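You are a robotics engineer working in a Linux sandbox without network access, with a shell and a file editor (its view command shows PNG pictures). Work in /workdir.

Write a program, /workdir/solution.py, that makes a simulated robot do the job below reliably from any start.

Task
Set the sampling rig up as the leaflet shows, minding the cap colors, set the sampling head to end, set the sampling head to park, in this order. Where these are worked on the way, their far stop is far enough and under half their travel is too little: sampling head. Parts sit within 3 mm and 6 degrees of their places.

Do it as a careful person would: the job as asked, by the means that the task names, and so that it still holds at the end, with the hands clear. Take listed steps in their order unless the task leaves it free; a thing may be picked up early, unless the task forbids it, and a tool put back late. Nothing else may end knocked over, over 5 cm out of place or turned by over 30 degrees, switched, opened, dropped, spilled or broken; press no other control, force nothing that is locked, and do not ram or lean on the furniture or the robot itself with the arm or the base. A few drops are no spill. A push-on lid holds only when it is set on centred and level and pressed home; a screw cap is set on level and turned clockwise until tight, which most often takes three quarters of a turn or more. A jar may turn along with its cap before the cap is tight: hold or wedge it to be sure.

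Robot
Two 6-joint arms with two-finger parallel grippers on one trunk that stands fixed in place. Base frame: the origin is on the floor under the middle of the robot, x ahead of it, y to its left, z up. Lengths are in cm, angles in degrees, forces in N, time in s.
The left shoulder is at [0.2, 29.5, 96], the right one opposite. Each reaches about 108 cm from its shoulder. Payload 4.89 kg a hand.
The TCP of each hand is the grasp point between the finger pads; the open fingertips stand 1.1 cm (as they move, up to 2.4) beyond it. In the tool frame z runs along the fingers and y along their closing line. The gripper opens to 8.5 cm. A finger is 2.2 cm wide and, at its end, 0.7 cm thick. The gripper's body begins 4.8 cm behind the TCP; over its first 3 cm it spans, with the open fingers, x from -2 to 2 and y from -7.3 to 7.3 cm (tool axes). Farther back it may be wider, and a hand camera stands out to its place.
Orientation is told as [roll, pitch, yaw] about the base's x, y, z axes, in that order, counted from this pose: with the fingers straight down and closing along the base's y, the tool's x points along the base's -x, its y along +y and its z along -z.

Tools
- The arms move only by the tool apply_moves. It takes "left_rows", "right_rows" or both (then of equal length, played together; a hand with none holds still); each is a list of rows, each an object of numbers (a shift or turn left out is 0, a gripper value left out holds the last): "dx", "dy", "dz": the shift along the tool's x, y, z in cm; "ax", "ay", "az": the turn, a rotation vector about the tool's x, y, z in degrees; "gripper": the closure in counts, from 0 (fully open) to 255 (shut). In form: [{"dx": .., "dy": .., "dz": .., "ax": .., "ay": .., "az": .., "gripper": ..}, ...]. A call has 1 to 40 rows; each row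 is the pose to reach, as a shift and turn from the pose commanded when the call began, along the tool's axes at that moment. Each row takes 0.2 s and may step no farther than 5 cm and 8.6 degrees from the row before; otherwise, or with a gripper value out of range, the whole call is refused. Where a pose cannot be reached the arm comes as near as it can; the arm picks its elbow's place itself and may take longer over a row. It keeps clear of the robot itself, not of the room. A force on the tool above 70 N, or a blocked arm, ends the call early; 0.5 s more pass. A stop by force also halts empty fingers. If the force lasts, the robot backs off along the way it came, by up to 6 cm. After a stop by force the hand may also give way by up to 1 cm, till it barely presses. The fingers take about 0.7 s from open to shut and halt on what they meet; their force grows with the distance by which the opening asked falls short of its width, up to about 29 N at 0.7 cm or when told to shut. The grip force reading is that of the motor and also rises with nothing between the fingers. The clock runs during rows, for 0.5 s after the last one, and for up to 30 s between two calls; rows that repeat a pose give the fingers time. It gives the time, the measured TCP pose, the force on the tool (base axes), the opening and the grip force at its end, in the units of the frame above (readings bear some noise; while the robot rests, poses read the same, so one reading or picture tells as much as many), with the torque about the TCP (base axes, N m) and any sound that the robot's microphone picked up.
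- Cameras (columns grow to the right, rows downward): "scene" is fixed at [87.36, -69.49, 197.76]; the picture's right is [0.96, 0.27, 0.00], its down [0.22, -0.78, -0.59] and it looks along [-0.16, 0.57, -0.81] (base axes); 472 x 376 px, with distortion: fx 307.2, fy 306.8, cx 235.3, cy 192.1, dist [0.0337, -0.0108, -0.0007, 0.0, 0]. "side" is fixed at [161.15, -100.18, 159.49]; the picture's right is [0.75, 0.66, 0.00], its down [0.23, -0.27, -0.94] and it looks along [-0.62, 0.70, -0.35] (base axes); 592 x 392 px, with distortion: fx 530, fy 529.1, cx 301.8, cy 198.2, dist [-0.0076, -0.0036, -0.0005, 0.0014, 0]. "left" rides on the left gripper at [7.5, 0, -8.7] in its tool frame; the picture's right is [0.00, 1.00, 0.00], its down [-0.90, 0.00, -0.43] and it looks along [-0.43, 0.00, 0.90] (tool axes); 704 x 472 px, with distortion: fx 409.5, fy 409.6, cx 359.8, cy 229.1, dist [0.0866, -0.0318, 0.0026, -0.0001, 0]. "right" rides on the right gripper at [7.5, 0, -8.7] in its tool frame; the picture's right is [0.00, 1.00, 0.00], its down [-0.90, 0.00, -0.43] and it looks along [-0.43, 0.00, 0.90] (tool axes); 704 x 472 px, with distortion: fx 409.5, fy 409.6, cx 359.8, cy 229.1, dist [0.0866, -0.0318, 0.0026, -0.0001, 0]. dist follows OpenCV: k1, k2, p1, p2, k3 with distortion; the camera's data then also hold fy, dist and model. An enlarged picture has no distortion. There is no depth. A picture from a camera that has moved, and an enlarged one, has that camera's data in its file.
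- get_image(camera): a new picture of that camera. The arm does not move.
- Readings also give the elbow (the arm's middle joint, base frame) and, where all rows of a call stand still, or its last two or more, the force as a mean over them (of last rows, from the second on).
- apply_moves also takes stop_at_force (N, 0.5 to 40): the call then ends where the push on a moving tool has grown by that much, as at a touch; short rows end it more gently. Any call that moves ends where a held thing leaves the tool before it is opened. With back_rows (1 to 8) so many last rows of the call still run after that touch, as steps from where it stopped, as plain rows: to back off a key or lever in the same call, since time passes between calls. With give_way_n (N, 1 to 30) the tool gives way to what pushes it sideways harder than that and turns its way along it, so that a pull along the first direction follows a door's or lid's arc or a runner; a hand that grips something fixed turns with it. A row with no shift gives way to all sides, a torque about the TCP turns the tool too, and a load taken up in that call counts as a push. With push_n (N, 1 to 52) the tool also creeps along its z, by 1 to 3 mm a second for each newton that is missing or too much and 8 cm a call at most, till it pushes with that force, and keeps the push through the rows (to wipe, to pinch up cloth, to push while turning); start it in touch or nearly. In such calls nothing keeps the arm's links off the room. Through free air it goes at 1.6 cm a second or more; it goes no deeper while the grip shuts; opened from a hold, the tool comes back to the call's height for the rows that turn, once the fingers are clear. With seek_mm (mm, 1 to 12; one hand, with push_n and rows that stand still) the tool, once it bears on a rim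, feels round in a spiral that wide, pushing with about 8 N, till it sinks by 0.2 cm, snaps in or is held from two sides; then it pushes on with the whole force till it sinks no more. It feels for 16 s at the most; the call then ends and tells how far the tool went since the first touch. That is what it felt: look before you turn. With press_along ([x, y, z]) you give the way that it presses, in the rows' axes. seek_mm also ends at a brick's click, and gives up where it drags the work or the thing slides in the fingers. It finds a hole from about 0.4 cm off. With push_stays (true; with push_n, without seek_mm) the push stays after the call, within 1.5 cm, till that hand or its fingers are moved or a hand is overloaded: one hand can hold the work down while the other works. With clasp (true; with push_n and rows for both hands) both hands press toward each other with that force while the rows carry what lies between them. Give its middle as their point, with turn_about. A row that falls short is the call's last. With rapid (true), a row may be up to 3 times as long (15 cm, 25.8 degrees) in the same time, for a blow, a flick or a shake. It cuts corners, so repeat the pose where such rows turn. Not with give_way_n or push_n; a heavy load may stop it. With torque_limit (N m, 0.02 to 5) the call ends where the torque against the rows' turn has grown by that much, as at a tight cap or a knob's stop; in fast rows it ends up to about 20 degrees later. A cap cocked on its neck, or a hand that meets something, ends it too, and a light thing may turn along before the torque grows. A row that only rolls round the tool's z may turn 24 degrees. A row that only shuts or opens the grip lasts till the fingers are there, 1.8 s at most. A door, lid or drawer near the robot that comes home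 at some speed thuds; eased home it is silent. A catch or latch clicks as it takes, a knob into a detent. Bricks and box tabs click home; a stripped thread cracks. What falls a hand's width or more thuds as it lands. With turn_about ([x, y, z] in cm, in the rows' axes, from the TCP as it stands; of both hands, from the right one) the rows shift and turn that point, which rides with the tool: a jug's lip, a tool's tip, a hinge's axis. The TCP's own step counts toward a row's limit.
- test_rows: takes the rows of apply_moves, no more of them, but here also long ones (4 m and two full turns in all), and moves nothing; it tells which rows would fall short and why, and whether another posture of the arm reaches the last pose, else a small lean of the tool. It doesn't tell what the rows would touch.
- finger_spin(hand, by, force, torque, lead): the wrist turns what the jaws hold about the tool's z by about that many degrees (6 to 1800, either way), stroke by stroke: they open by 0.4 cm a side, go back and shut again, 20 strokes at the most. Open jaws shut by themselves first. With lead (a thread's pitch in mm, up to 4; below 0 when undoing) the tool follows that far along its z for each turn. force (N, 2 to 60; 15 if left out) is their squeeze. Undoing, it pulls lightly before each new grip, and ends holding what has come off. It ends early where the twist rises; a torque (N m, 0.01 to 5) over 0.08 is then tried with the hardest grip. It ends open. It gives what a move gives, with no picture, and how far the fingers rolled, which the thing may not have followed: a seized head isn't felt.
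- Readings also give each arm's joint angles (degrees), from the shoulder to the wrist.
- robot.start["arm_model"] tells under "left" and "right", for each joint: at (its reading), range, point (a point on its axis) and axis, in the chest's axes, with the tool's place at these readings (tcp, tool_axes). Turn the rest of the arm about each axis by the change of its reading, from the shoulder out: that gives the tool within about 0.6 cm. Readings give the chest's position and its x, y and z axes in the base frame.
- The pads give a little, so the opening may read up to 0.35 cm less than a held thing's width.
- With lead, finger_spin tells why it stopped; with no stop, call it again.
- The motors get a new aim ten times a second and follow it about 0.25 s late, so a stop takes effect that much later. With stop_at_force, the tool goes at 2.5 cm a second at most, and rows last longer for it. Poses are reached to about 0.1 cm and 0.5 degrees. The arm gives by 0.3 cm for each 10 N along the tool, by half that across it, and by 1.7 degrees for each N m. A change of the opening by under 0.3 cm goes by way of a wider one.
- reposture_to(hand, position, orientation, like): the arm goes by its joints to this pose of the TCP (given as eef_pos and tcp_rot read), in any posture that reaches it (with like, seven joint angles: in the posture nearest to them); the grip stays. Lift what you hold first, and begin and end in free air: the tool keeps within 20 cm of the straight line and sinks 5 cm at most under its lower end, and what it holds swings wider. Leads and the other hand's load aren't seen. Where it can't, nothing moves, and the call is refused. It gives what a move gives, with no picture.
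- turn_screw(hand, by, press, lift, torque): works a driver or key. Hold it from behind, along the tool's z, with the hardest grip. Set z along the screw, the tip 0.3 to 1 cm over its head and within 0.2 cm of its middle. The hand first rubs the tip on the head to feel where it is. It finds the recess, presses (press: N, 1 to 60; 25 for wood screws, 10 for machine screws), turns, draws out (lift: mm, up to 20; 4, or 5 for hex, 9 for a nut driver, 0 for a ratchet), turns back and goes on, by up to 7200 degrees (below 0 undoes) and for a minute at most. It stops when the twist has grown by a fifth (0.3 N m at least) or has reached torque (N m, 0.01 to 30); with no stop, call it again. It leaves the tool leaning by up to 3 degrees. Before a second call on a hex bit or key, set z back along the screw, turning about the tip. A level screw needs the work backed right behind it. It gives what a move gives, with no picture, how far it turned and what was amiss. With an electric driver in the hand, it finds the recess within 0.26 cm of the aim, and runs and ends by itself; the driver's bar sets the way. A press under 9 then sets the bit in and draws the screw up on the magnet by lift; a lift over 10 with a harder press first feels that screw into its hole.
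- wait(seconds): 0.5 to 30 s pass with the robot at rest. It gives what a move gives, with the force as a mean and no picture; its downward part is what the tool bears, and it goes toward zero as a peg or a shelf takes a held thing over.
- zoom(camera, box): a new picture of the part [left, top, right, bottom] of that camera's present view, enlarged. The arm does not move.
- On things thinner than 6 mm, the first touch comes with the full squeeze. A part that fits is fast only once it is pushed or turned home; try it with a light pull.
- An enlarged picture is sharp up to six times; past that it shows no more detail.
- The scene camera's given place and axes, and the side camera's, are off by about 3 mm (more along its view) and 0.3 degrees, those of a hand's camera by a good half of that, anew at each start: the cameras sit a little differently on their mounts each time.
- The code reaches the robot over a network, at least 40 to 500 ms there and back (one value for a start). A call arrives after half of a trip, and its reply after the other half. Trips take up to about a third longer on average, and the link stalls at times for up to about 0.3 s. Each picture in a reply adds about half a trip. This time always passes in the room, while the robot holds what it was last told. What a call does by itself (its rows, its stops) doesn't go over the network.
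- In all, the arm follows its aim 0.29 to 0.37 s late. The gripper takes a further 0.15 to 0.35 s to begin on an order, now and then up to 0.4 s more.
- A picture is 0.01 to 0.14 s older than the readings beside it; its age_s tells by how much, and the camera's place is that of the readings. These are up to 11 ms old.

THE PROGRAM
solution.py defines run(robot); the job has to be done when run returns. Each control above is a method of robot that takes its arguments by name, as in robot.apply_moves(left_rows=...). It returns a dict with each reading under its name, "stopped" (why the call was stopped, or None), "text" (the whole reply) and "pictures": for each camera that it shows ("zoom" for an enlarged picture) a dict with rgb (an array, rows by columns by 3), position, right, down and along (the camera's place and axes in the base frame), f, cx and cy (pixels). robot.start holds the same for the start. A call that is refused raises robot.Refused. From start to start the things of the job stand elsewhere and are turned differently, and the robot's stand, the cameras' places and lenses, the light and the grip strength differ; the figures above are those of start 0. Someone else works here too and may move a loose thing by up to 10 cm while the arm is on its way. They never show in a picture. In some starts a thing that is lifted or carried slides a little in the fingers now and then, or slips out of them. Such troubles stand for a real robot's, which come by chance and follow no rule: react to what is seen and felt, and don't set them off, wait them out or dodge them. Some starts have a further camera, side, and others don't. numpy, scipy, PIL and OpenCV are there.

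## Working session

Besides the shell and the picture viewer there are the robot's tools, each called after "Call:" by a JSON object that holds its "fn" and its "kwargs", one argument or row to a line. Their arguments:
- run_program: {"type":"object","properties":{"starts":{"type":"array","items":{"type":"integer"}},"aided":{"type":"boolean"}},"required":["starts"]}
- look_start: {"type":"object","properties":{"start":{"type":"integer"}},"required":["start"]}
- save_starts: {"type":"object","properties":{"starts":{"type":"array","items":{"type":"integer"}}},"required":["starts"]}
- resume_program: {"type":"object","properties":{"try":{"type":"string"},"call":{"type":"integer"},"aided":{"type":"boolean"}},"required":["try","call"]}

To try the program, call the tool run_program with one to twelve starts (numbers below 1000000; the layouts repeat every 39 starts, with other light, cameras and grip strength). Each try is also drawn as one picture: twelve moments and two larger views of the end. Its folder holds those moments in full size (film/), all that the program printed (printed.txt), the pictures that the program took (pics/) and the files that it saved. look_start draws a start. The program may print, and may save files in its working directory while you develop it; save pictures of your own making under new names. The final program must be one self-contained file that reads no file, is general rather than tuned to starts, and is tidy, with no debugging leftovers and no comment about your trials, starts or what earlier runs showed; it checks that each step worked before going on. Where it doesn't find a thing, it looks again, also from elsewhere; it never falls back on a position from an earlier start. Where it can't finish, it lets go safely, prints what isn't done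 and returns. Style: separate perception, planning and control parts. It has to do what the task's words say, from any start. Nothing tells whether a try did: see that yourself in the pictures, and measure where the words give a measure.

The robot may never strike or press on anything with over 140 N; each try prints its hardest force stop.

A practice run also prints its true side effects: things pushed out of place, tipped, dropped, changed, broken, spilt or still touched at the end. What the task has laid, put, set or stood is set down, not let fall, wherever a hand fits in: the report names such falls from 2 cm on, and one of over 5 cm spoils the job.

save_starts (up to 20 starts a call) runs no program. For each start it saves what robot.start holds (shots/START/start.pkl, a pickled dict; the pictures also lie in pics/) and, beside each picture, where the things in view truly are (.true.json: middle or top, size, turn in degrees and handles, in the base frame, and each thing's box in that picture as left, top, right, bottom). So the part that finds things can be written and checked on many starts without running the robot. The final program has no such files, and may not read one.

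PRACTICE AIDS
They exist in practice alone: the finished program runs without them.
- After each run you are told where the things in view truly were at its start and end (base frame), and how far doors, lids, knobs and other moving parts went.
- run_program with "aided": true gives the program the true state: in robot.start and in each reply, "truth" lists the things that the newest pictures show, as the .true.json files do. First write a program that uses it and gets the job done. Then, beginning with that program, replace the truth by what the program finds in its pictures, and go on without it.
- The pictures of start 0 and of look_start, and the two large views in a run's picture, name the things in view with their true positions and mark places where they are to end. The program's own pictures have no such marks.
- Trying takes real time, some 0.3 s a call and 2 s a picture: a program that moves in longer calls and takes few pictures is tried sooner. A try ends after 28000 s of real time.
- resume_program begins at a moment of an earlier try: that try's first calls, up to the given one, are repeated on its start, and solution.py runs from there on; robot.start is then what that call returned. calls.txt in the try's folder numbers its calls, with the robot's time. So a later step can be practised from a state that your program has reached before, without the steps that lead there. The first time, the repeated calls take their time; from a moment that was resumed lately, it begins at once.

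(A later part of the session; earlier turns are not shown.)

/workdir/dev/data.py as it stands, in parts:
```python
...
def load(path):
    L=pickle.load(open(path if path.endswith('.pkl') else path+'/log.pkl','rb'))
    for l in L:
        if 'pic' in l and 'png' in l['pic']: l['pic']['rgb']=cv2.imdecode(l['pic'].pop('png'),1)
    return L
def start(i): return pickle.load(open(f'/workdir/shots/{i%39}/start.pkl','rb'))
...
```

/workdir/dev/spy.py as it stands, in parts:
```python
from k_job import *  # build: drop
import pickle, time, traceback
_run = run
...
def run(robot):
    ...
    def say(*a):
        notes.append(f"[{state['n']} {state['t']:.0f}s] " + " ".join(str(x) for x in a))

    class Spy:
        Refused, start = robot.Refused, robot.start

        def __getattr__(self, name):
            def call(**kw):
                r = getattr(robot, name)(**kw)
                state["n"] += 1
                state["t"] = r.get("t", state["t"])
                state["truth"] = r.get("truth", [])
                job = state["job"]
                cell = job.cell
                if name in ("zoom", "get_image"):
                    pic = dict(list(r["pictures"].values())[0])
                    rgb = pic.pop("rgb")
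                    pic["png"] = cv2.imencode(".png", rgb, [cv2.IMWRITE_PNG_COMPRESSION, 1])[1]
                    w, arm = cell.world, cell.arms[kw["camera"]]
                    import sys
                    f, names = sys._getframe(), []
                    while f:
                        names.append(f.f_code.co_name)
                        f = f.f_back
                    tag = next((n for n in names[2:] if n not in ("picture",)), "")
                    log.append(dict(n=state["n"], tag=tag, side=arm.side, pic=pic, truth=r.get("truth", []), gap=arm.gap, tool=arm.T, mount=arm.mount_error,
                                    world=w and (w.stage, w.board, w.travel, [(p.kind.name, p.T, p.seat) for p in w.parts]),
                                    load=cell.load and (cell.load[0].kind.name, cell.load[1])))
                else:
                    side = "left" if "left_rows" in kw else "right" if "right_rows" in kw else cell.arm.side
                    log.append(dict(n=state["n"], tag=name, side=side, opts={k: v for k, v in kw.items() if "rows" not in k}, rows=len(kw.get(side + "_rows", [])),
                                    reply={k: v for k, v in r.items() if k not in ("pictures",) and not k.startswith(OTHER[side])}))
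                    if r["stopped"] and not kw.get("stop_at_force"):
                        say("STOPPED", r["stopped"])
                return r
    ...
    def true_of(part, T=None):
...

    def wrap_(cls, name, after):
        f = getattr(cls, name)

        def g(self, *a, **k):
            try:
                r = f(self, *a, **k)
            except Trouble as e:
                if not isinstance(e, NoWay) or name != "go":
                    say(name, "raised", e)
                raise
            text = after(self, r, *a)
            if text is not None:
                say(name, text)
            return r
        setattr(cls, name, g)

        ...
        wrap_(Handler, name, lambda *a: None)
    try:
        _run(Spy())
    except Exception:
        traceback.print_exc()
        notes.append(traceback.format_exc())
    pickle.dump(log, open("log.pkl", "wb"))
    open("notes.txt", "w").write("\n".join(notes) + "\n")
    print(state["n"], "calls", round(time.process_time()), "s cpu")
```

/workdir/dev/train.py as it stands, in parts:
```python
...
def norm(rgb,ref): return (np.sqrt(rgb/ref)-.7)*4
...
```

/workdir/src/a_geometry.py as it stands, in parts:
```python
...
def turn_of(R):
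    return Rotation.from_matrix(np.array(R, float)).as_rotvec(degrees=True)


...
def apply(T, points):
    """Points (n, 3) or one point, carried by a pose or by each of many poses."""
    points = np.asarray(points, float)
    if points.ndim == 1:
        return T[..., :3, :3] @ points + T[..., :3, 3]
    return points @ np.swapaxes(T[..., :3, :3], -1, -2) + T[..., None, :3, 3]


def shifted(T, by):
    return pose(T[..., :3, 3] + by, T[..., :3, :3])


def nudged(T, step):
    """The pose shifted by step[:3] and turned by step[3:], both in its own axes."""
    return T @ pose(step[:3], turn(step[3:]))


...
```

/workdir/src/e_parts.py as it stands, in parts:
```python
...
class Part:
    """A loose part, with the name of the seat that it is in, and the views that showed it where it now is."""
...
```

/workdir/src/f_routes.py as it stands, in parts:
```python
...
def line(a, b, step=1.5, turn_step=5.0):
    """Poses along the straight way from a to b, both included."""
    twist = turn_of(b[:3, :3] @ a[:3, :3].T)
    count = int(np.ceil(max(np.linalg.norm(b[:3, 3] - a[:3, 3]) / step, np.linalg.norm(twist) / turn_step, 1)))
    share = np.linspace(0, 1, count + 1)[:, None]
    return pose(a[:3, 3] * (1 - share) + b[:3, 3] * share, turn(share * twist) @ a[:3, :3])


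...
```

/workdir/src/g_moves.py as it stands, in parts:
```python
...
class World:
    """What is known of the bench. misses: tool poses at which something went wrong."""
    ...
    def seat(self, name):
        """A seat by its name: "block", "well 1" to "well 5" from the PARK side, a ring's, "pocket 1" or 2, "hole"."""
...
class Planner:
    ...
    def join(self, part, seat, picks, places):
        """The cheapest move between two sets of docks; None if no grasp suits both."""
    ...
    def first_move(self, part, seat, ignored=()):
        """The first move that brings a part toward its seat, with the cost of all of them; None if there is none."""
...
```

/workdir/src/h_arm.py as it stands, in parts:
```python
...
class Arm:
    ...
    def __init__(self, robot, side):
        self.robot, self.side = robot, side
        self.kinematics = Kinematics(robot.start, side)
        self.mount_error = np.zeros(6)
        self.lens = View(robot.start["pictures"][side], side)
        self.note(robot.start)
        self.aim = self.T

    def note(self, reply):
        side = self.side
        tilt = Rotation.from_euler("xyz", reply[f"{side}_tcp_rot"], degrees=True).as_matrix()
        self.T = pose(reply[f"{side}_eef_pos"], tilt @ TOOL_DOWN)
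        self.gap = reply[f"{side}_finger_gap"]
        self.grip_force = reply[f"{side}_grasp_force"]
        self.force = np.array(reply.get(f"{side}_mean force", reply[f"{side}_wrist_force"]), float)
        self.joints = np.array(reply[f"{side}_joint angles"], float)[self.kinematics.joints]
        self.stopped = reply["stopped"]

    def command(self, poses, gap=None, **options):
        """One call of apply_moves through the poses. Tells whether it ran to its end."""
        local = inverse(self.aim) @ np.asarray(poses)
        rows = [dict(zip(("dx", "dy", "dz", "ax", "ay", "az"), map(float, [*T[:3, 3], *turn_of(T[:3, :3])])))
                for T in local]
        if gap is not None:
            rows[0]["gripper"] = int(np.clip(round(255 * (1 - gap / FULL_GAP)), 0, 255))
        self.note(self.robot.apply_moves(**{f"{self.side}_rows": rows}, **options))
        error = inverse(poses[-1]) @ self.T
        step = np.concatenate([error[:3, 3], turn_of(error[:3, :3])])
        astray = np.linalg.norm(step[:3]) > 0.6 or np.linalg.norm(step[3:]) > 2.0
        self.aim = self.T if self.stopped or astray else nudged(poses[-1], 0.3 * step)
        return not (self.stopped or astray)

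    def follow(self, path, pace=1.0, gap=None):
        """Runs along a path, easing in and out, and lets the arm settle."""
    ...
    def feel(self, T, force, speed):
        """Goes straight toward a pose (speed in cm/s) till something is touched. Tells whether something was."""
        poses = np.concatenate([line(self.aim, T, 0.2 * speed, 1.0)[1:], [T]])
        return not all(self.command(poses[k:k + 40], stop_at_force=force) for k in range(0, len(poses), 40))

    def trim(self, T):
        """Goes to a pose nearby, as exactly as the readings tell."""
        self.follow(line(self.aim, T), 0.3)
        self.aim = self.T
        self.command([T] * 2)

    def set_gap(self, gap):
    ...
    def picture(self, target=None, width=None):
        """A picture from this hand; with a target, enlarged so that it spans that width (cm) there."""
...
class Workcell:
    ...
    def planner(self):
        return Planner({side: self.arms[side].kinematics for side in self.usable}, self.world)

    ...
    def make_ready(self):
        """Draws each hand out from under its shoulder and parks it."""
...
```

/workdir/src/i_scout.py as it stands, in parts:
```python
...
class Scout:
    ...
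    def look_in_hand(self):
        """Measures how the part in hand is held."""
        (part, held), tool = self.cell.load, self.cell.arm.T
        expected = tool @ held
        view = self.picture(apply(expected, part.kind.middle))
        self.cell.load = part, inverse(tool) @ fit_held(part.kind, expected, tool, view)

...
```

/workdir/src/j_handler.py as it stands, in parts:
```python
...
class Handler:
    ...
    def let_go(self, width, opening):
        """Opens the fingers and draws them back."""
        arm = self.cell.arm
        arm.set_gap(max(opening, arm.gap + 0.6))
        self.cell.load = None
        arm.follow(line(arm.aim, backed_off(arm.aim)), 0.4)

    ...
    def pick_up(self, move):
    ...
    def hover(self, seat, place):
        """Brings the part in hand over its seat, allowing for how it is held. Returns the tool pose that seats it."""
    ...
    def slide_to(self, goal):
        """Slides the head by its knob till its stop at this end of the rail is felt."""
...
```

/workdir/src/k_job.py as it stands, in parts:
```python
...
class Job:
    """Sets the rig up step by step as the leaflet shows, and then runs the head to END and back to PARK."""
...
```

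```bash
cd /workdir; cat dev/train.py dev/prep.py dev/tilted.py; ls data/set | head -3; du -sh data runs; df -h . | tail -1
```

```text
import os
os.environ['OPENBLAS_NUM_THREADS']='1'
import sys,glob,time,pickle,ctypes,numpy as np,cv2,multiprocessing as mp
cv2.setNumThreads(0)
lib=ctypes.CDLL(glob.glob(os.path.dirname(np.__file__)+'/../numpy.libs/libscipy_openblas*')[0]); G=lib.scipy_cblas_sgemm64_
i64,f32,vp=ctypes.c_int64,ctypes.c_float,ctypes.c_void_p
G.argtypes=[ctypes.c_int]*3+[i64]*3+[f32,vp,i64,vp,i64,f32,vp,i64]; G.restype=None
F=np.float32; NC=19
def gemm(ta,M,N,K,a,lda,b,ldb,beta,c,ldc): G(101,112 if ta else 111,111,M,N,K,1.,a,lda,b,ldb,beta,c,ldc)
# activations: (B,H+2,W+2,C) with zero border
def zb(y): y[:,0]=0;y[:,-1]=0;y[:,:,0]=0;y[:,:,-1]=0; return y
CH=384
def conv(x,w,y):  # y += conv(x)
    B,H,W,C=x.shape; D=w.shape[-1]; n0=W+1; n1=B*H*W-W-1; X,Y,Wp=x.ctypes.data,y.ctypes.data,w.ctypes.data
    for s in range(n0,n1,3*CH):
        e=min(s+3*CH,n1)
        for p in range(3):
            M=(e-s-p+2)//3
            if M<=0: continue
            for dy in range(3): gemm(0,M,D,3*C,X+4*C*(s+p+(dy-1)*W-1),3*C,Wp+4*dy*3*C*D,D,1.,Y+4*D*(s+p),3*D)
    return zb(y)
def convw(x,g):
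    B,H,W,C=x.shape; D=g.shape[-1]; n0=W+1; n1=B*H*W-W-1; dw=np.zeros((3,3,C,D),F); X,Y,Wp=x.ctypes.data,g.ctypes.data,dw.ctypes.data
    for s in range(n0,n1,3*CH):
        e=min(s+3*CH,n1)
        for p in range(3):
            M=(e-s-p+2)//3
            if M<=0: continue
            for dy in range(3): gemm(1,3*C,D,M,X+4*C*(s+p+(dy-1)*W-1),3*C,Y+4*D*(s+p),3*D,1.,Wp+4*dy*3*C*D,D)
    return dw
def pad(x):
    B,H,W,C=x.shape; y=np.empty((B,H+2,W+2,C),F); y[:,1:-1,1:-1]=x; return zb(y)
def s2d(x):
    B,H,W,C=x.shape; return x.reshape(B,H//2,2,W//2,2*C).transpose(0,1,3,2,4).reshape(B,H//2,W//2,4*C)
def d2s(x):
    B,H,W,C=x.shape; return x.reshape(B,H,W,2,C//2).transpose(0,1,3,2,4).reshape(B,2*H,2*W,C//4)
def mm(x,w): return (x.reshape(-1,x.shape[-1])@w).reshape(x.shape[:-1]+(w.shape[-1],))
def tm(x,g): return x.reshape(-1,x.shape[-1]).T@g.reshape(-1,g.shape[-1])
def csum(g): g=g.reshape(-1,g.shape[-1]); return np.ones(len(g),F)@g
# layers: down = fold 2x2 + 1x1; conv = 3x3; up = 1x1 + unfold + skip
LAYERS=[('down',3,16),('conv',16,16),('down',16,32),('conv',32,32),('down',32,32),('conv',32,32),('down',32,32),('conv',32,32),('conv',32,32),
        ('up',32,32),('conv',32,32),('up',32,32),('conv',32,32),('up',32,16),('conv',16,32),('out',32,NC)]
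def init(rng):
    P=[]
    for k,a,b in LAYERS:
        if k=='down': w=rng.normal(0,(2/(4*a))**.5,(4*a,b))
        elif k=='conv': w=rng.normal(0,((.5 if a==b else 2)/(9*a))**.5,(3,3,a,b))
        elif k=='up': w=np.tile(rng.normal(0,(.5/a)**.5,(a,b)),(1,4))
        else: w=rng.normal(0,.02,(a,b))
        bb=np.zeros(w.shape[-1])
        if k=='out': bb[0]=3
        P+=[w.astype(F),bb.astype(F)]
    return P
def forward(P,x):
    x=pad(x); T=[]; skips=[]
    for i,(k,a,b) in enumerate(LAYERS):
        w,bb=P[2*i],P[2*i+1]
        if k=='down':
            skips.append(x); u=s2d(x[:,1:-1,1:-1]); y=mm(u,w); y+=bb; y=pad(np.maximum(y,0,out=y)); T.append((u,y))
        elif k=='conv':
            y=x+bb if a==b else np.broadcast_to(bb,x.shape[:3]+(b,)).copy(); conv(x,w,y); np.maximum(y,0,out=y); T.append((x,y))
        elif k=='up':
            u=np.ascontiguousarray(x[:,1:-1,1:-1]); y=mm(u,w); y+=bb; y=pad(d2s(y)); y+=skips.pop(); T.append((u,y))
        else:
            u=x; y=(w.T@u.reshape(-1,a).T+bb[:,None]); T.append((u,y))
        x=y
    return x,T
def backward(P,T,g):
    D=[None]*len(P); sk=[]
    for i in range(len(LAYERS)-1,-1,-1):
        k,a,b=LAYERS[i]; w=P[2*i]; u,y=T[i]
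        if k=='out': D[2*i]=(g@u.reshape(-1,a)).T; D[2*i+1]=g.sum(1); g=(g.T@w.T).reshape(u.shape)
        elif k=='conv':
            g*=y>0; D[2*i]=convw(u,g); D[2*i+1]=csum(g)
            g=conv(g,np.ascontiguousarray(w[::-1,::-1].transpose(0,1,3,2)),g.copy() if a==b else np.zeros(u.shape,F))
        elif k=='up':
            sk.append(g); h=s2d(g[:,1:-1,1:-1]); D[2*i]=tm(u,h); D[2*i+1]=csum(h); g=pad(mm(h,w.T))
        else:
            g*=y>0; h=np.ascontiguousarray(g[:,1:-1,1:-1]); D[2*i]=tm(u,h); D[2*i+1]=csum(h)
            if i: g=pad(d2s(mm(h,w.T))); g+=sk.pop()
    return D
def norm(rgb,ref): return (np.sqrt(rgb/ref)-.7)*4
def ref_of(rgb): return float(np.percentile(rgb[::4,::4],85))+10
def load_set(files):
    mem=np.lib.format.open_memmap('/workdir/data/mem.npy','w+','u1',(len(files),474,704,4)); meta=[]; rng=np.random.default_rng(0)
    for i,f in enumerate(files):
        im=cv2.imread(f,cv2.IMREAD_UNCHANGED); h,w=min(im.shape[0],474),min(im.shape[1],704); mem[i,:h,:w]=im[:h,:w]; mem[i,h:,:,3]=255; mem[i,:,w:,3]=255
        lab=mem[i,:,:,3]; pts={}
        for c in np.unique(lab):
            if 0<c<255:
                p=np.argwhere(lab==c)
                if len(p)>25: pts[int(c)]=p[rng.integers(len(p),size=24)][:,::-1].astype('i2')
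        meta.append((float(f[:-4].split('_')[-1]),ref_of(im[...,:3]),pts))
    mem.flush(); return mem,meta
S=128
WEIGHT=np.array([0,1,1,1,1,1.6,3,1.5,2,1.5,.8,.5,1.5,1,1,.3,.7,.3,.4])
def crop(mem,meta,by,rng,hard):
    u=rng.random()
    if u<.12: i=rng.integers(len(meta)); c=rng.random(2)*[704,472]
    elif u<.27 and hard: i,c=hard[rng.integers(len(hard))]; c=c+rng.normal(0,10,2)
    else:
        k=rng.choice(NC,p=by['p']); i=by[k][rng.integers(len(by[k]))]; c=meta[i][2][k][rng.integers(24)]+rng.normal(0,14,2)
    sc,ref,_=meta[i]; s=np.exp(rng.normal(0,.22)); s=np.clip(s,9/sc,29/sc); s=min(s,1.5)
    a=rng.random()*2*np.pi; A=np.array([[np.cos(a),-np.sin(a)],[np.sin(a),np.cos(a)]])@np.diag([1 if rng.random()<.5 else -1,np.exp(rng.normal(0,.05))])/s
    r=int(S*.75/s)+3; c=np.clip(c,[30,30],[674,442]); x0,y0=max(int(c[0])-r,0),max(int(c[1])-r,0); src=np.array(mem[i,y0:int(c[1])+r,x0:int(c[0])+r])
    M=np.c_[A,c-[x0,y0]-A@[S/2,S/2]]; rgb=np.ascontiguousarray(src[...,:3])
    if s<.8: rgb=cv2.GaussianBlur(rgb,(0,0),.4/s)
    x=cv2.warpAffine(rgb,M,(S,S),flags=cv2.INTER_LINEAR|cv2.WARP_INVERSE_MAP,borderMode=cv2.BORDER_REPLICATE).astype(F)
    y=cv2.warpAffine(np.ascontiguousarray(src[...,3]),M,(S,S),flags=cv2.INTER_NEAREST|cv2.WARP_INVERSE_MAP,borderValue=255)
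    u=rng.random()
    if u<.25: x=cv2.GaussianBlur(x,(0,0),rng.uniform(.4,1.1))
    elif u<.55: x+=(x-cv2.GaussianBlur(x,(0,0),.8))*F(rng.uniform(0,1.5))
    sat=np.exp(rng.normal(0,.13)); g=np.exp(rng.normal(0,.055,3)+rng.normal(0,.035)*np.array([1,0,-1]))*np.exp(rng.normal(0,.17))
    x=cv2.transform(x,(np.diag(g)@(sat*np.eye(3)+(1-sat)/3)/ref).astype(F))
    if rng.random()<.6: n=np.empty_like(x); cv2.randn(n,(0,0,0),(rng.uniform(0,.02),)*3); x+=n
    x=cv2.pow(np.clip(x,1e-3,255/ref*rng.uniform(1,1.2),out=x),.5*np.exp(rng.normal(0,.1)))
    return (x-F(.7))*F(4),y,(i,M,x0,y0)
def grad(P,mem,meta,by,rng,B,hard):
    X,Y,I=zip(*[crop(mem,meta,by,rng,hard) for _ in range(B)]); X=np.array(X); Y=np.array(Y)
    z,T=forward(P,X); h=S//2
    z-=z.max(0); np.exp(z,out=z); z/=z.sum(0)
    Yp=np.full((B,h+2,h+2,4),255,'u1'); Yp[:,1:-1,1:-1]=s2d(Y[...,None]); Yp=Yp.reshape(-1,4)
    ok=np.flatnonzero(Yp.view('u4')[:,0]&0x80808080==0); L=Yp[ok].astype(np.intp); N=z.shape[1]
    fg=L.any(1); w=np.zeros(N,F); w[ok]=1/(B*h*h)
    zf=z.reshape(-1); idx=L*N+ok[:,None]; p=zf[idx]; nll=-np.log(p+1e-6).mean(1); loss=nll.sum()/(B*h*h)
    bad=np.zeros(N,F); bad[ok]=(nll>1.5)&~fg; bad=bad.reshape(B,h+2,h+2)
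    for b in range(B):
        m=cv2.erode(bad[b],np.ones((3,3),'u1'))
        if m.sum()>3:
            q=np.argwhere(m>0); q=q[rng.integers(len(q))][::-1]*2-2; i,M,x0,y0=I[b]; hard.append((i,M@[*q,1]+[x0,y0])); del hard[:-400]
    for j in range(4): zf[idx[:,j]]-=.25
    z*=w
    return backward(P,T,z),loss
def ortho(g):
    x=g/(np.linalg.norm(g)+1e-9); t=x.shape[0]>x.shape[1]
    if t: x=x.T
    for _ in range(5): a=x@x.T; x=3.4445*x+(-4.775*a+2.0315*a@a)@x
    return x.T if t else x
def worker(rank,P,mem,meta,by,buf,bar,steps,lr0,out):
    rng=np.random.default_rng(rank+int(time.time())); sizes=np.cumsum([0]+[p.size for p in P]); sh=np.frombuffer(buf,F).reshape(2,2,-1)
    m=[np.zeros_like(p) for p in P]; v=[np.zeros_like(p) for p in P]; t0=time.time(); acc=[]; hard=[]
    for t in range(1,steps+1):
        tot=0
        for _ in range(3):
            D,loss=grad(P,mem,meta,by,rng,2,hard); tot=tot+np.concatenate([d.ravel() for d in D]); acc.append(loss)
        sh[t%2,rank]=tot/3; bar.wait(); g=(sh[t%2,0]+sh[t%2,1])/2; n=np.linalg.norm(g); g*=min(1,1.5/n)
        lr=lr0*min(t/100,1,(1-t/steps)/.7+.01)
        for i,p in enumerate(P):
            d=g[sizes[i]:sizes[i+1]].reshape(p.shape); m[i]=.93*m[i]+.07*d
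            if i%2==0 and 0<i<len(P)-2:
                u=(.93*m[i]+.07*d).reshape(-1,p.shape[-1]); p*=1-lr*.03; p-=F(lr*.2*max(u.shape)**.5)*ortho(u).reshape(p.shape)
            else: v[i]=.99*v[i]+.01*d*d; p-=F(lr)*m[i]/(1-.93**t)/(np.sqrt(v[i]/(1-.99**t))+1e-8)
        if rank==0 and (t%500==0 or t==50 or t==steps):
            print(t,round(time.time()-t0),round(float(np.mean(acc)),4),flush=True); acc=[]; pickle.dump(P,open(out,'wb'))
if __name__=='__main__':
    steps,lr,out=int(sys.argv[1]),float(sys.argv[2]),sys.argv[3]
    P=pickle.load(open(sys.argv[4],'rb')) if len(sys.argv)>4 else init(np.random.default_rng(0)); print(sum(p.size for p in P),'weights')
    mem,meta=load_set(sorted(glob.glob('/workdir/data/set/*.png')))
    by={k:[i for i,m in enumerate(meta) if k in m[2]] for k in range(NC)}; p=WEIGHT*[len(by[k])>0 for k in range(NC)]; by['p']=p/p.sum()
    buf=mp.RawArray('f',4*sum(p.size for p in P)); bar=mp.Barrier(2)
    ps=[mp.Process(target=worker,args=(r,P,mem,meta,by,buf,bar,steps,lr,out)) for r in range(2)]
    [p.start() for p in ps]; [p.join() for p in ps]
import sys,os,time; sys.path[:0]=['/workdir/src','/workdir/dev']
from data import *
from collect import truth_world
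from d_rig import *
np.set_printoptions(precision=2,suppress=True,linewidth=170)
def err(T,G):
    E=inverse(G)@T; return np.r_[T[:3,3]-G[:3,3],turn_of(E[:3,:3])[2]]
for r in sys.argv[1:]:
    out='data/'+os.path.basename(r)+'.cal'
    if os.path.exists(out): continue
    L=load(r)
    if len(L)<10: continue
    stage,board,head,solids=truth_world([t for l in L for t in l['truth']])
    V=[View(l['pic'],l['side']) for l in L if l['tag']=='overview']
    T=find_stage(V); B=find_board(V,T)
    A=[View(l['pic'],l['side']) for l in L if l['tag'] in('stage','head','survey','overview','part')]
    g=fit_stage(A,T,(.6,.3,.15,.1),{'left':np.zeros(6),'right':np.zeros(6)})
    B2=fit_board(A,shifted(B,(g.T[2,3]-PLATE_HEIGHT-B[2,3])*UP),(.4,.2))
    print(r[5:],err(T,stage),err(B,board),'|',err(g.T,stage),err(B2,board),flush=True)
    pickle.dump(dict(stage=g.T,board=B2,mounts=g.mounts,true_stage=stage,true_board=board),open(out,'wb'))
from label import *
from e_parts import *
ims=[];labs=[]
for r in sys.argv[1:]:
    n=os.path.basename(r)
    V,cal=views_of(r,('part','part zoom','survey')); d=cal['stage'][:3,3]-cal['true_stage'][:3,3]
    P=true_parts(V); board=shifted(cal['true_board'],d); occ=scene_solids(cal['stage'],board); out=[]
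    for p in P:
        kind=KINDS[p['kind']]; T=shifted(p['T'],d); t=p['truth']
        if p['tilt']>1:
            c=np.array(t['centre'])+d; W=sorted([v for v in V if v.inside(v.project(c),30)],key=lambda v:-v.scale_at(c))[:8]
            for v in W:
                if not hasattr(v,'labels'): label(v,v.eye+v.T[:3,2]*((v.eye[2]-92)/-v.T[2,2]))
            def Pz(az):
                if p['kind']=='block':
                    R=turn(t['tilt']*heading(az+90))@turn([0,0,t['yaw']+90])
                else: R=turn(t['tilt']*heading(az+90))
                return pose(c-kind.height/2*R[:,2],R)
            AZ=np.arange(0,360,10.); az=AZ[np.argmax([agreement(kind,Pz(a),W[:4],occ)[0] for a in AZ])]
            T=Pz(az)
            stiff=lambda T: np.r_[40*(apply(T,kind.middle)-c),10*(angle_between(T[:3,2],UP)-t['tilt'])]
            T=fit_part(kind,T,W,occ,(.5,.3,.2),stiff)
            print(n[-2:],p['kind'],t['tilt'],'yaw',t['yaw'],'az %.1f'%azimuth_of(T[:3,2]),'m %.2f'%agreement(kind,T,W,occ)[0],apply(T,kind.middle)-c)
            v=W[0]; ims.append(crop(v,c,kind.width*.5+2.6 if p['kind']!='block' else 9,200,[s.carried(T) for s in kind.sections])); labs.append(n[-2:]+' '+p['kind'])
        out.append((p['kind'],T))
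    pickle.dump(out,open(f'data/{n}.parts','wb'))
cv2.imwrite('v/a.png',sheet(ims,9,200,200,False,labs))
007_start46_0_11.4.png
007_start46_10_11.2.png
007_start46_11_11.9.png
2.0G	data
1.9G	runs
/dev/vda        252G  6.3G   75G   8% /
```

```bash
cd /workdir; python3 - <<'E'
import re
s=open('src/h_arm.py').read()
s=s.replace("""        self.aim = self.T if self.stopped or astray else nudged(poses[-1], 0.3 * step)
        return not (self.stopped or astray)
""","""        led = self.stopped or astray or {"push_n", "give_way_n"} & set(options)
        self.trust = 1.0 if led else max(self.trust / (1 + self.trust), 0.1)
        self.aim = nudged(poses[-1], self.trust * step)
        return not (self.stopped or astray)
""").replace("        self.aim = self.T\n\n    def note","        self.aim, self.trust = self.T, 1.0\n\n    def note")
s=s.replace('''        self.follow(line(self.aim, T), 0.3)
        self.aim = self.T
        self.command([T] * 2)
''','''        self.follow(line(self.aim, T), 0.3)
''').replace('''        self.stopped = reply["stopped"]''','''        self.stopped, self.text = reply["stopped"], reply["text"]''')
open('src/h_arm.py','w').write(s)
E
cat > dev/xlib.py <<'E'
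import sys,os,glob,pickle; sys.path[:0]=['/workdir/src','/workdir/dev']
from k_job import *
import k_job
def layout_of(robot):
    me=np.r_[robot.start['left_eef_pos'],robot.start['right_eef_pos']]
    tr={t['name']:t['centre'] for t in robot.start['truth']}
    c=np.array(next(v for k,v in tr.items() if 'stage' in k))
    R={int(f.split('start')[1].split('.')[0])%39:f[:-6] for f in glob.glob('/workdir/data/*.parts')}
    def d(i):
        cal=pickle.load(open(R[i]+'.cal','rb')); P=pickle.load(open(R[i]+'.parts','rb'))
        b=[apply(T,KINDS[k].middle) for k,T in P if k=='block'][0]; tb=[v for k,v in tr.items() if 'five-well' in k]
        return np.linalg.norm(cal['true_stage'][:2,3]-c[:2])+(np.linalg.norm(b-tb[0])*.1 if tb else 0)
    i=min(R,key=d)
    cal=pickle.load(open(R[i]+'.cal','rb')); P=pickle.load(open(R[i]+'.parts','rb'))
    e=cal['stage'][:3,3]-cal['true_stage'][:3,3]
    return i,World(shifted(cal['stage'],-e*[.6,.6,1]),cal['true_board'],0.,[Part(KINDS[k],shifted(T,-e*[.6,.6,1])) for k,T in P])
STEPS=[('block','block')]+[(f'{c} vial',f'well {k+1}') for k,c in enumerate(('blue','red','white','green','yellow'))]+[('cream cup','wash ring'),('orange cup','waste ring'),('rinse vial','pocket 1'),('rinse vial','pocket 2'),('syringe','hole')]
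E
cat > dev/x2.py <<'E'
import sys; sys.path[:0]=['/workdir/src','/workdir/dev']
from xlib import *
def experiment(self):
    cell,h,sc=self.cell,self.handler,self.scout; robot=cell.arms['left'].robot
    i,cell.world=layout_of(robot); w=cell.world; say=robot.say
    method={0:'feel',16:'give',29:'seek',3:'push',38:'seek',18:'give'}[i]; say('layout',i,method)
    cell.make_ready()
    def pic(*a): cell.arm.picture(); return True
    sc.confirm=pic; sc.picture=pic
    def attempt(seat,place,off,method):
        arm=cell.arm; part,held=cell.load; P=shifted(place,off); down=[float(v) for v in -arm.aim[2,:3]]
        arm.trim(shifted(P,(seat.depth+.5)*UP)); arm.command([arm.aim]*4); f0=arm.force; t=''
        try:
            if method=='give':
                arm.command(list(line(arm.aim,shifted(P,-.4*UP),max(.15,seat.depth/30),1.)[1:]),give_way_n=1.5,stop_at_force=7.)
            else:
                arm.feel(shifted(P,-.6*UP),6. if method=='feel' else 3.,.6 if seat.depth<4 else 1.2)
                t=f'touch {arm.T[:3,3]-place[:3,3]}'
                if method=='seek' and arm.T[2,3]-place[2,3]>.2: arm.command([arm.aim]*2,push_n=8.,seek_mm=4.,press_along=down)
                if method=='push' and arm.T[2,3]-place[2,3]>.2: arm.command([arm.aim]*10,push_n=7.,give_way_n=1.5,press_along=down)
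        except robot.Refused as e: t+=' REFUSED '+str(e)
        last=arm.text.split('\n')[-1]; last='' if last.startswith('chest') else last[:170]
        arm.command([arm.aim]*4)
        say(part.kind.name,method,'off',off[:2],t,'end',arm.T[:3,3]-place[:3,3],turn_of(arm.T[:3,:3]@place[:3,:3].T).round(1),'F',arm.force-f0,'f0',f0[2],'g',arm.gap,last)
        return arm.T[2,3]-place[2,3]<.25
    for name,sn in STEPS:
        if sn in('well 3','well 4'): continue
        part=next(p for p in w.parts if p.kind.name==name and not p.seat); seat=w.seat(sn)
        m=cell.planner.first_move(part,seat); h.pick_up(m); place=h.hover(seat,m.place); arm=cell.arm
        offs=[(0,0),(.12,0),(-.22,0),(0,.33),(0,-.17)] if sn in('block','well 1','wash ring','pocket 1','hole') else [(.2,.2)] 
        for o in offs:
            attempt(seat,place,np.r_[o,0.],method)
            arm.follow(line(arm.aim,shifted(arm.aim,(place[2,3]+seat.depth+.8-arm.aim[2,3])*UP)),.2); sc.look_in_hand()
        for me in (method,'seek','give','seek'):
            if attempt(seat,place,np.zeros(3),me): break
            arm.follow(line(arm.aim,shifted(arm.aim,(place[2,3]+seat.depth+.8-arm.aim[2,3])*UP)),.2)
        part.T,part.seat=place@cell.load[1],sn
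        h.let_go(part.kind.width,part.kind.width+.8); cell.arm.picture(); say('after',robot.true_of(part))
    sc.find_head=lambda: (cell.arm.picture(),say('travel',w.travel))
    h.slide_to(HEAD_TRAVEL); h.slide_to(0.)
Job.run=experiment
exec(open('/workdir/dev/spy.py').read())
E
python3 - <<'E'
s=open('/workdir/dev/spy.py').read()
s=s.replace("""        notes.append(f"[{state['n']} {state['t']:.0f}s] " + " ".join(str(x) for x in a))
""","""        notes.append(f"[{state['n']} {state['t']:.0f}s] " + " ".join(str(x) for x in a))
        open("notes.txt", "a").write(notes[-1] + "\\n")
""").replace("""            def call(**kw):
                r =""","""            def call(**kw):
                if time.time() - began > LIMIT or os.path.exists("/workdir/STOP"):
                    raise RuntimeError("out of practice time")
                r =""").replace("import pickle, time, traceback","import os, pickle, time, traceback\nLIMIT, began = globals().get('LIMIT', 1500), time.time()")
s=s.replace("    def wrap_(cls","    Spy.say, Spy.true_of = staticmethod(say), staticmethod(true_of)\n\n    def wrap_(cls")
s=s.replace("""print(state["n"], "calls", round(time.process_time()), "s cpu")""","""print(state["n"], "calls", sum("pic" in e for e in log), "pictures", round(time.process_time()), "s cpu", round(time.time() - began), "s real")""")
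open('/workdir/dev/spy.py','w').write(s)
E
cp dev/x2.py solution.py; python3 -c "import solution"
```

```text
(no output)
```

Call:
{"fn": "run_program", "kwargs": {
  "starts": [0,16,29,3],
  "aided": true
}}

```text
start 0: the program ran to its end; ended at 356 s after 147 calls; force stops 1, the hardest at 70 N; side effects: rig wash is still touched; picture: runs/014_start0/film.png
truly, at the start (base frame, cm): sampling rig stage middle [74.5, 7.5, 99.4], turned -90.0 degrees; five-well block middle [65.7, -26.7, 92.6], turned -90.0 degrees; green-capped screening vial middle [83.6, -49.3, 93.0], turned -48.0 degrees; white-capped screening vial middle [63.8, -45.6, 93.0], turned -13.0 degrees; yellow-capped screening vial middle [75.3, -37.9, 93.6], turned -7.0 degrees; red-capped screening vial middle [74.3, -19.0, 93.6], turned 90.0 degrees; blue-capped screening vial middle [69.1, -39.5, 93.6], turned -23.0 degrees; black-capped rinse vial middle [68.8, -44.4, 93.8], turned 79.0 degrees; black-capped rinse vial middle [76.5, -45.4, 93.8], turned 158.0 degrees; cream wash cup middle [85.4, -32.7, 92.8], turned -136.0 degrees; orange waste cup middle [83.6, -23.7, 93.1], turned 39.0 degrees; sampling syringe middle [79.1, -38.3, 97.8], turned -90.0 degrees; sampling head middle [75.2, 23.7, 106.9], slid to 0.0 (shut 0.0, open 32.4)
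truly, at the end (base frame, cm): sampling rig stage middle [74.5, 7.5, 99.4], turned -90.0 degrees; five-well block middle [70.5, -4.3, 93.4], turned -90.0 degrees; green-capped screening vial middle [83.6, -49.3, 93.0], turned -48.0 degrees; white-capped screening vial middle [63.8, -45.6, 93.0], turned -13.0 degrees; yellow-capped screening vial middle [70.5, -10.1, 95.0], turned -39.0 degrees; red-capped screening vial middle [70.4, -1.4, 95.0], turned 151.0 degrees; blue-capped screening vial middle [70.4, 1.5, 95.0], turned 130.0 degrees; black-capped rinse vial middle [68.8, -44.4, 93.8], turned 79.0 degrees; black-capped rinse vial middle [76.5, -45.4, 93.8], turned 158.0 degrees; cream wash cup middle [27.8, -73.2, 132.2], turned 79.0 degrees; orange waste cup middle [83.6, -23.7, 93.1], turned 39.0 degrees; sampling syringe middle [79.1, -38.3, 97.8], turned -90.0 degrees; sampling head middle [75.2, 23.7, 106.9], slid to -0.0 (shut 0.0, open 32.4)
truly, parts that move: sampling head slides from 0 (shut) to 324 (open) mm: 0 at the start, 0 to 0 on the way, -0 at the end
Stopped: the right arm was held up on its way (stopped in row 35 (right hand): the force on the tool passed its limit at 70 N (the readings are from after the stop); the commanded pose is now the measured one). Not done: set the sampling rig up; set the head to END; set the head to PARK.
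147 calls 25 pictures 9 s cpu 364 s real

start 16: the program ran to its end; ended at 106 s after 50 calls; force stops 0; side effects: none; picture: runs/014_start16/film.png
truly, at the start (base frame, cm): sampling rig stage middle [64.5, 17.5, 99.4], turned -90.0 degrees; five-well block middle [55.7, -16.7, 92.6], turned -90.0 degrees; green-capped screening vial middle [63.0, -32.8, 93.0], turned 74.0 degrees; white-capped screening vial middle [67.4, -39.6, 93.0], turned 180.0 degrees; yellow-capped screening vial middle [73.3, -36.5, 93.0], turned 139.0 degrees; red-capped screening vial middle [60.2, -36.8, 93.0], turned 29.0 degrees; blue-capped screening vial middle [75.5, -23.9, 93.0], turned -8.0 degrees; black-capped rinse vial middle [69.1, -11.1, 94.4], turned -90.0 degrees; black-capped rinse vial middle [54.1, -35.0, 93.8], turned 19.0 degrees; cream wash cup middle [75.2, -28.7, 92.8], turned 3.0 degrees; orange waste cup middle [75.3, -9.7, 92.8], turned -173.0 degrees; sampling syringe middle [69.1, -28.3, 97.8], turned -90.0 degrees; sampling head middle [65.2, 33.7, 106.9], slid to 0.0 (shut 0.0, open 32.4)
truly, at the end (base frame, cm): sampling rig stage middle [64.5, 17.5, 99.4], turned -90.0 degrees; five-well block middle [60.5, 5.7, 93.4], turned -90.0 degrees; green-capped screening vial middle [63.0, -32.9, 93.0], turned 73.0 degrees; white-capped screening vial middle [67.4, -39.6, 93.0], turned 180.0 degrees; yellow-capped screening vial middle [73.3, -36.5, 93.0], turned 139.0 degrees; red-capped screening vial middle [60.2, -36.8, 93.0], turned 29.0 degrees; blue-capped screening vial middle [81.3, -24.0, 91.5], turned 110.0 degrees; black-capped rinse vial middle [75.5, -12.6, 94.4], turned -90.0 degrees; black-capped rinse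 vial middle [54.1, -35.0, 93.8], turned 19.0 degrees; cream wash cup middle [80.2, -27.9, 92.8], turned -26.0 degrees; orange waste cup middle [81.0, -7.6, 92.3], turned 98.0 degrees; sampling syringe middle [75.1, -29.8, 97.8], turned -83.0 degrees; sampling head middle [65.2, 33.7, 106.9], slid to 0.0 (shut 0.0, open 32.4)
truly, parts that move: sampling head slides from 0 (shut) to 324 (open) mm: 0 at the start, 0 to 0 on the way, 0 at the end
Stopped: the right arm was held up on its way (stopped in row 23 (right hand): the held thing left the tool; the commanded pose is now the measured one). Not done: set the sampling rig up; set the head to END; set the head to PARK.
Traceback (most recent call last):
  File "<string>", line 104, in run
  File "/workdir/src/k_job.py", line 93, in run
    job.cell.park()
    ~~~~~~~~~~~~~^^
  File "/workdir/src/h_arm.py", line 132, in park
    self.go(pose(self.arm.kinematics.base * [1, 1, 0] + 38 * heading(outward) + 134 * UP, turn(outward * UP) @ TOOL_DOWN))
    ~~~~~~~^^^^^^^^^^^^^^^^^^^^^^^^^^^^^^^^^^^^^^^^^^^^^^^^^^^^^^^^^^^^^^^^^^^^^^^^^^^^^^^^^^^^^^^^^^^^^^^^^^^^^^^^^^^^^^^
  File "/workdir/src/h_arm.py", line 126, in go
    return self.arm.follow(path, 1.0 if self.load is None else 0.7, gap)
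           ~~~~~~~~~~~~~~~^^^^^^^^^^^^^^^^^^^^^^^^^^^^^^^^^^^^^^^^^^^^^^
  File "/workdir/src/h_arm.py", line 70, in follow
    raise Trouble(f"the {self.side} arm was held up on its way ({self.stopped or 'it fell short'})")
h_arm.Trouble: the right arm was held up on its way (it fell short)
50 calls 8 pictures 4 s cpu 114 s real

start 29: the program ran to its end; ended at 0 s after 0 calls; force stops 0; side effects: none; picture: runs/014_start29/film.png
truly, at the start (base frame, cm): sampling rig stage middle [74.5, 2.5, 99.4], turned -90.0 degrees; five-well block middle [65.7, -31.7, 92.6], turned -90.0 degrees; green-capped screening vial middle [84.4, -35.1, 93.0], turned -155.0 degrees; white-capped screening vial middle [61.5, -37.7, 93.0], turned -89.0 degrees; yellow-capped screening vial middle [84.8, -50.8, 93.0], turned -136.0 degrees; red-capped screening vial middle [72.1, -44.1, 93.6], turned -133.0 degrees; blue-capped screening vial middle [70.1, -50.3, 93.0], turned 83.0 degrees; black-capped rinse vial middle [65.7, -52.6, 93.8], turned -179.0 degrees; black-capped rinse vial middle [60.8, -43.8, 93.8], turned 17.0 degrees; cream wash cup middle [74.5, -52.7, 92.8], turned 105.0 degrees; orange waste cup middle [60.2, -0.3, 92.8], turned -100.0 degrees; sampling syringe middle [79.1, -43.3, 97.8], turned -90.0 degrees; sampling head middle [75.2, 18.7, 106.9], slid to 0.0 (shut 0.0, open 32.4)
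truly, at the end (base frame, cm): sampling rig stage middle [74.5, 2.5, 99.4], turned -90.0 degrees; five-well block middle [65.7, -31.7, 92.6], turned -90.0 degrees; green-capped screening vial middle [84.4, -35.1, 93.0], turned -155.0 degrees; white-capped screening vial middle [61.5, -37.7, 93.0], turned -89.0 degrees; yellow-capped screening vial middle [84.8, -50.8, 93.0], turned -136.0 degrees; red-capped screening vial middle [72.1, -44.1, 93.6], turned -133.0 degrees; blue-capped screening vial middle [70.1, -50.3, 93.0], turned 83.0 degrees; black-capped rinse vial middle [65.7, -52.6, 93.8], turned -179.0 degrees; black-capped rinse vial middle [60.8, -43.8, 93.8], turned 17.0 degrees; cream wash cup middle [74.5, -52.7, 92.8], turned 105.0 degrees; orange waste cup middle [60.2, -0.3, 92.8], turned -100.0 degrees; sampling syringe middle [79.1, -43.3, 97.8], turned -90.0 degrees; sampling head middle [75.2, 18.7, 106.9], slid to 0.0 (shut 0.0, open 32.4)
truly, parts that move: sampling head slides from 0 (shut) to 324 (open) mm: 0 at the start, 0 to 0 on the way, 0 at the end
Traceback (most recent call last):
  File "<string>", line 104, in run
  File "/workdir/src/k_job.py", line 90, in run
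    job.run()
    ~~~~~~~^^
  File "solution.py", line 6, in experiment
    method={0:'feel',16:'give',29:'seek',3:'push',38:'seek',18:'give'}[i]; say('layout',i,method)
           ~~~~~~~~~~~~~~~~~~~~~~~~~~~~~~~~~~~~~~~~~~~~~~~~~~~~~~~~~~~^^^
KeyError: 24
0 calls 0 pictures 1 s cpu 0 s real

start 3: the program ran to its end; ended at 121 s after 56 calls; force stops 0; side effects: none; picture: runs/014_start3/film.png
truly, at the start (base frame, cm): sampling rig stage middle [74.5, 7.5, 99.4], turned -90.0 degrees; five-well block middle [65.7, -26.7, 92.6], turned -90.0 degrees; green-capped screening vial middle [84.7, -18.2, 93.0], turned 65.0 degrees; white-capped screening vial middle [72.4, -44.6, 93.0], turned 92.0 degrees; yellow-capped screening vial middle [74.7, -34.0, 93.6], turned 12.0 degrees; red-capped screening vial middle [84.4, -30.0, 93.0], turned 137.0 degrees; blue-capped screening vial middle [74.8, -28.7, 93.6], turned -69.0 degrees; black-capped rinse vial middle [66.0, -48.6, 93.8], turned -1.0 degrees; black-capped rinse vial middle [71.0, -39.2, 94.4], turned -23.0 degrees; cream wash cup middle [84.5, -22.8, 92.8], turned 33.0 degrees; orange waste cup middle [84.7, -35.8, 92.8], turned 113.0 degrees; sampling syringe middle [79.1, -38.3, 97.8], turned -90.0 degrees; sampling head middle [75.2, 23.7, 106.9], slid to 0.0 (shut 0.0, open 32.4)
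truly, at the end (base frame, cm): sampling rig stage middle [74.5, 7.5, 99.4], turned -90.0 degrees; five-well block middle [70.4, -4.4, 93.4], turned -90.0 degrees; green-capped screening vial middle [84.7, -18.2, 93.0], turned 65.0 degrees; white-capped screening vial middle [72.4, -44.6, 93.0], turned 92.0 degrees; yellow-capped screening vial middle [74.7, -34.0, 93.6], turned 12.0 degrees; red-capped screening vial middle [84.4, -30.0, 93.0], turned 137.0 degrees; blue-capped screening vial middle [74.8, -28.7, 93.6], turned -69.0 degrees; black-capped rinse vial middle [66.0, -48.6, 93.8], turned -1.0 degrees; black-capped rinse vial middle [71.3, -38.0, 94.4], turned -23.0 degrees; cream wash cup middle [84.5, -22.8, 92.8], turned 33.0 degrees; orange waste cup middle [84.7, -35.8, 92.8], turned 113.0 degrees; sampling syringe middle [79.1, -38.3, 97.8], turned -90.0 degrees; sampling head middle [75.2, 23.7, 106.9], slid to 0.0 (shut 0.0, open 32.4)
truly, parts that move: sampling head slides from 0 (shut) to 324 (open) mm: 0 at the start, 0 to 0 on the way, 0 at the end
Stopped: the fingers shut to 0.0 cm instead of 1.5 cm. Not done: set the sampling rig up; set the head to END; set the head to PARK.
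56 calls 9 pictures 4 s cpu 126 s real
```

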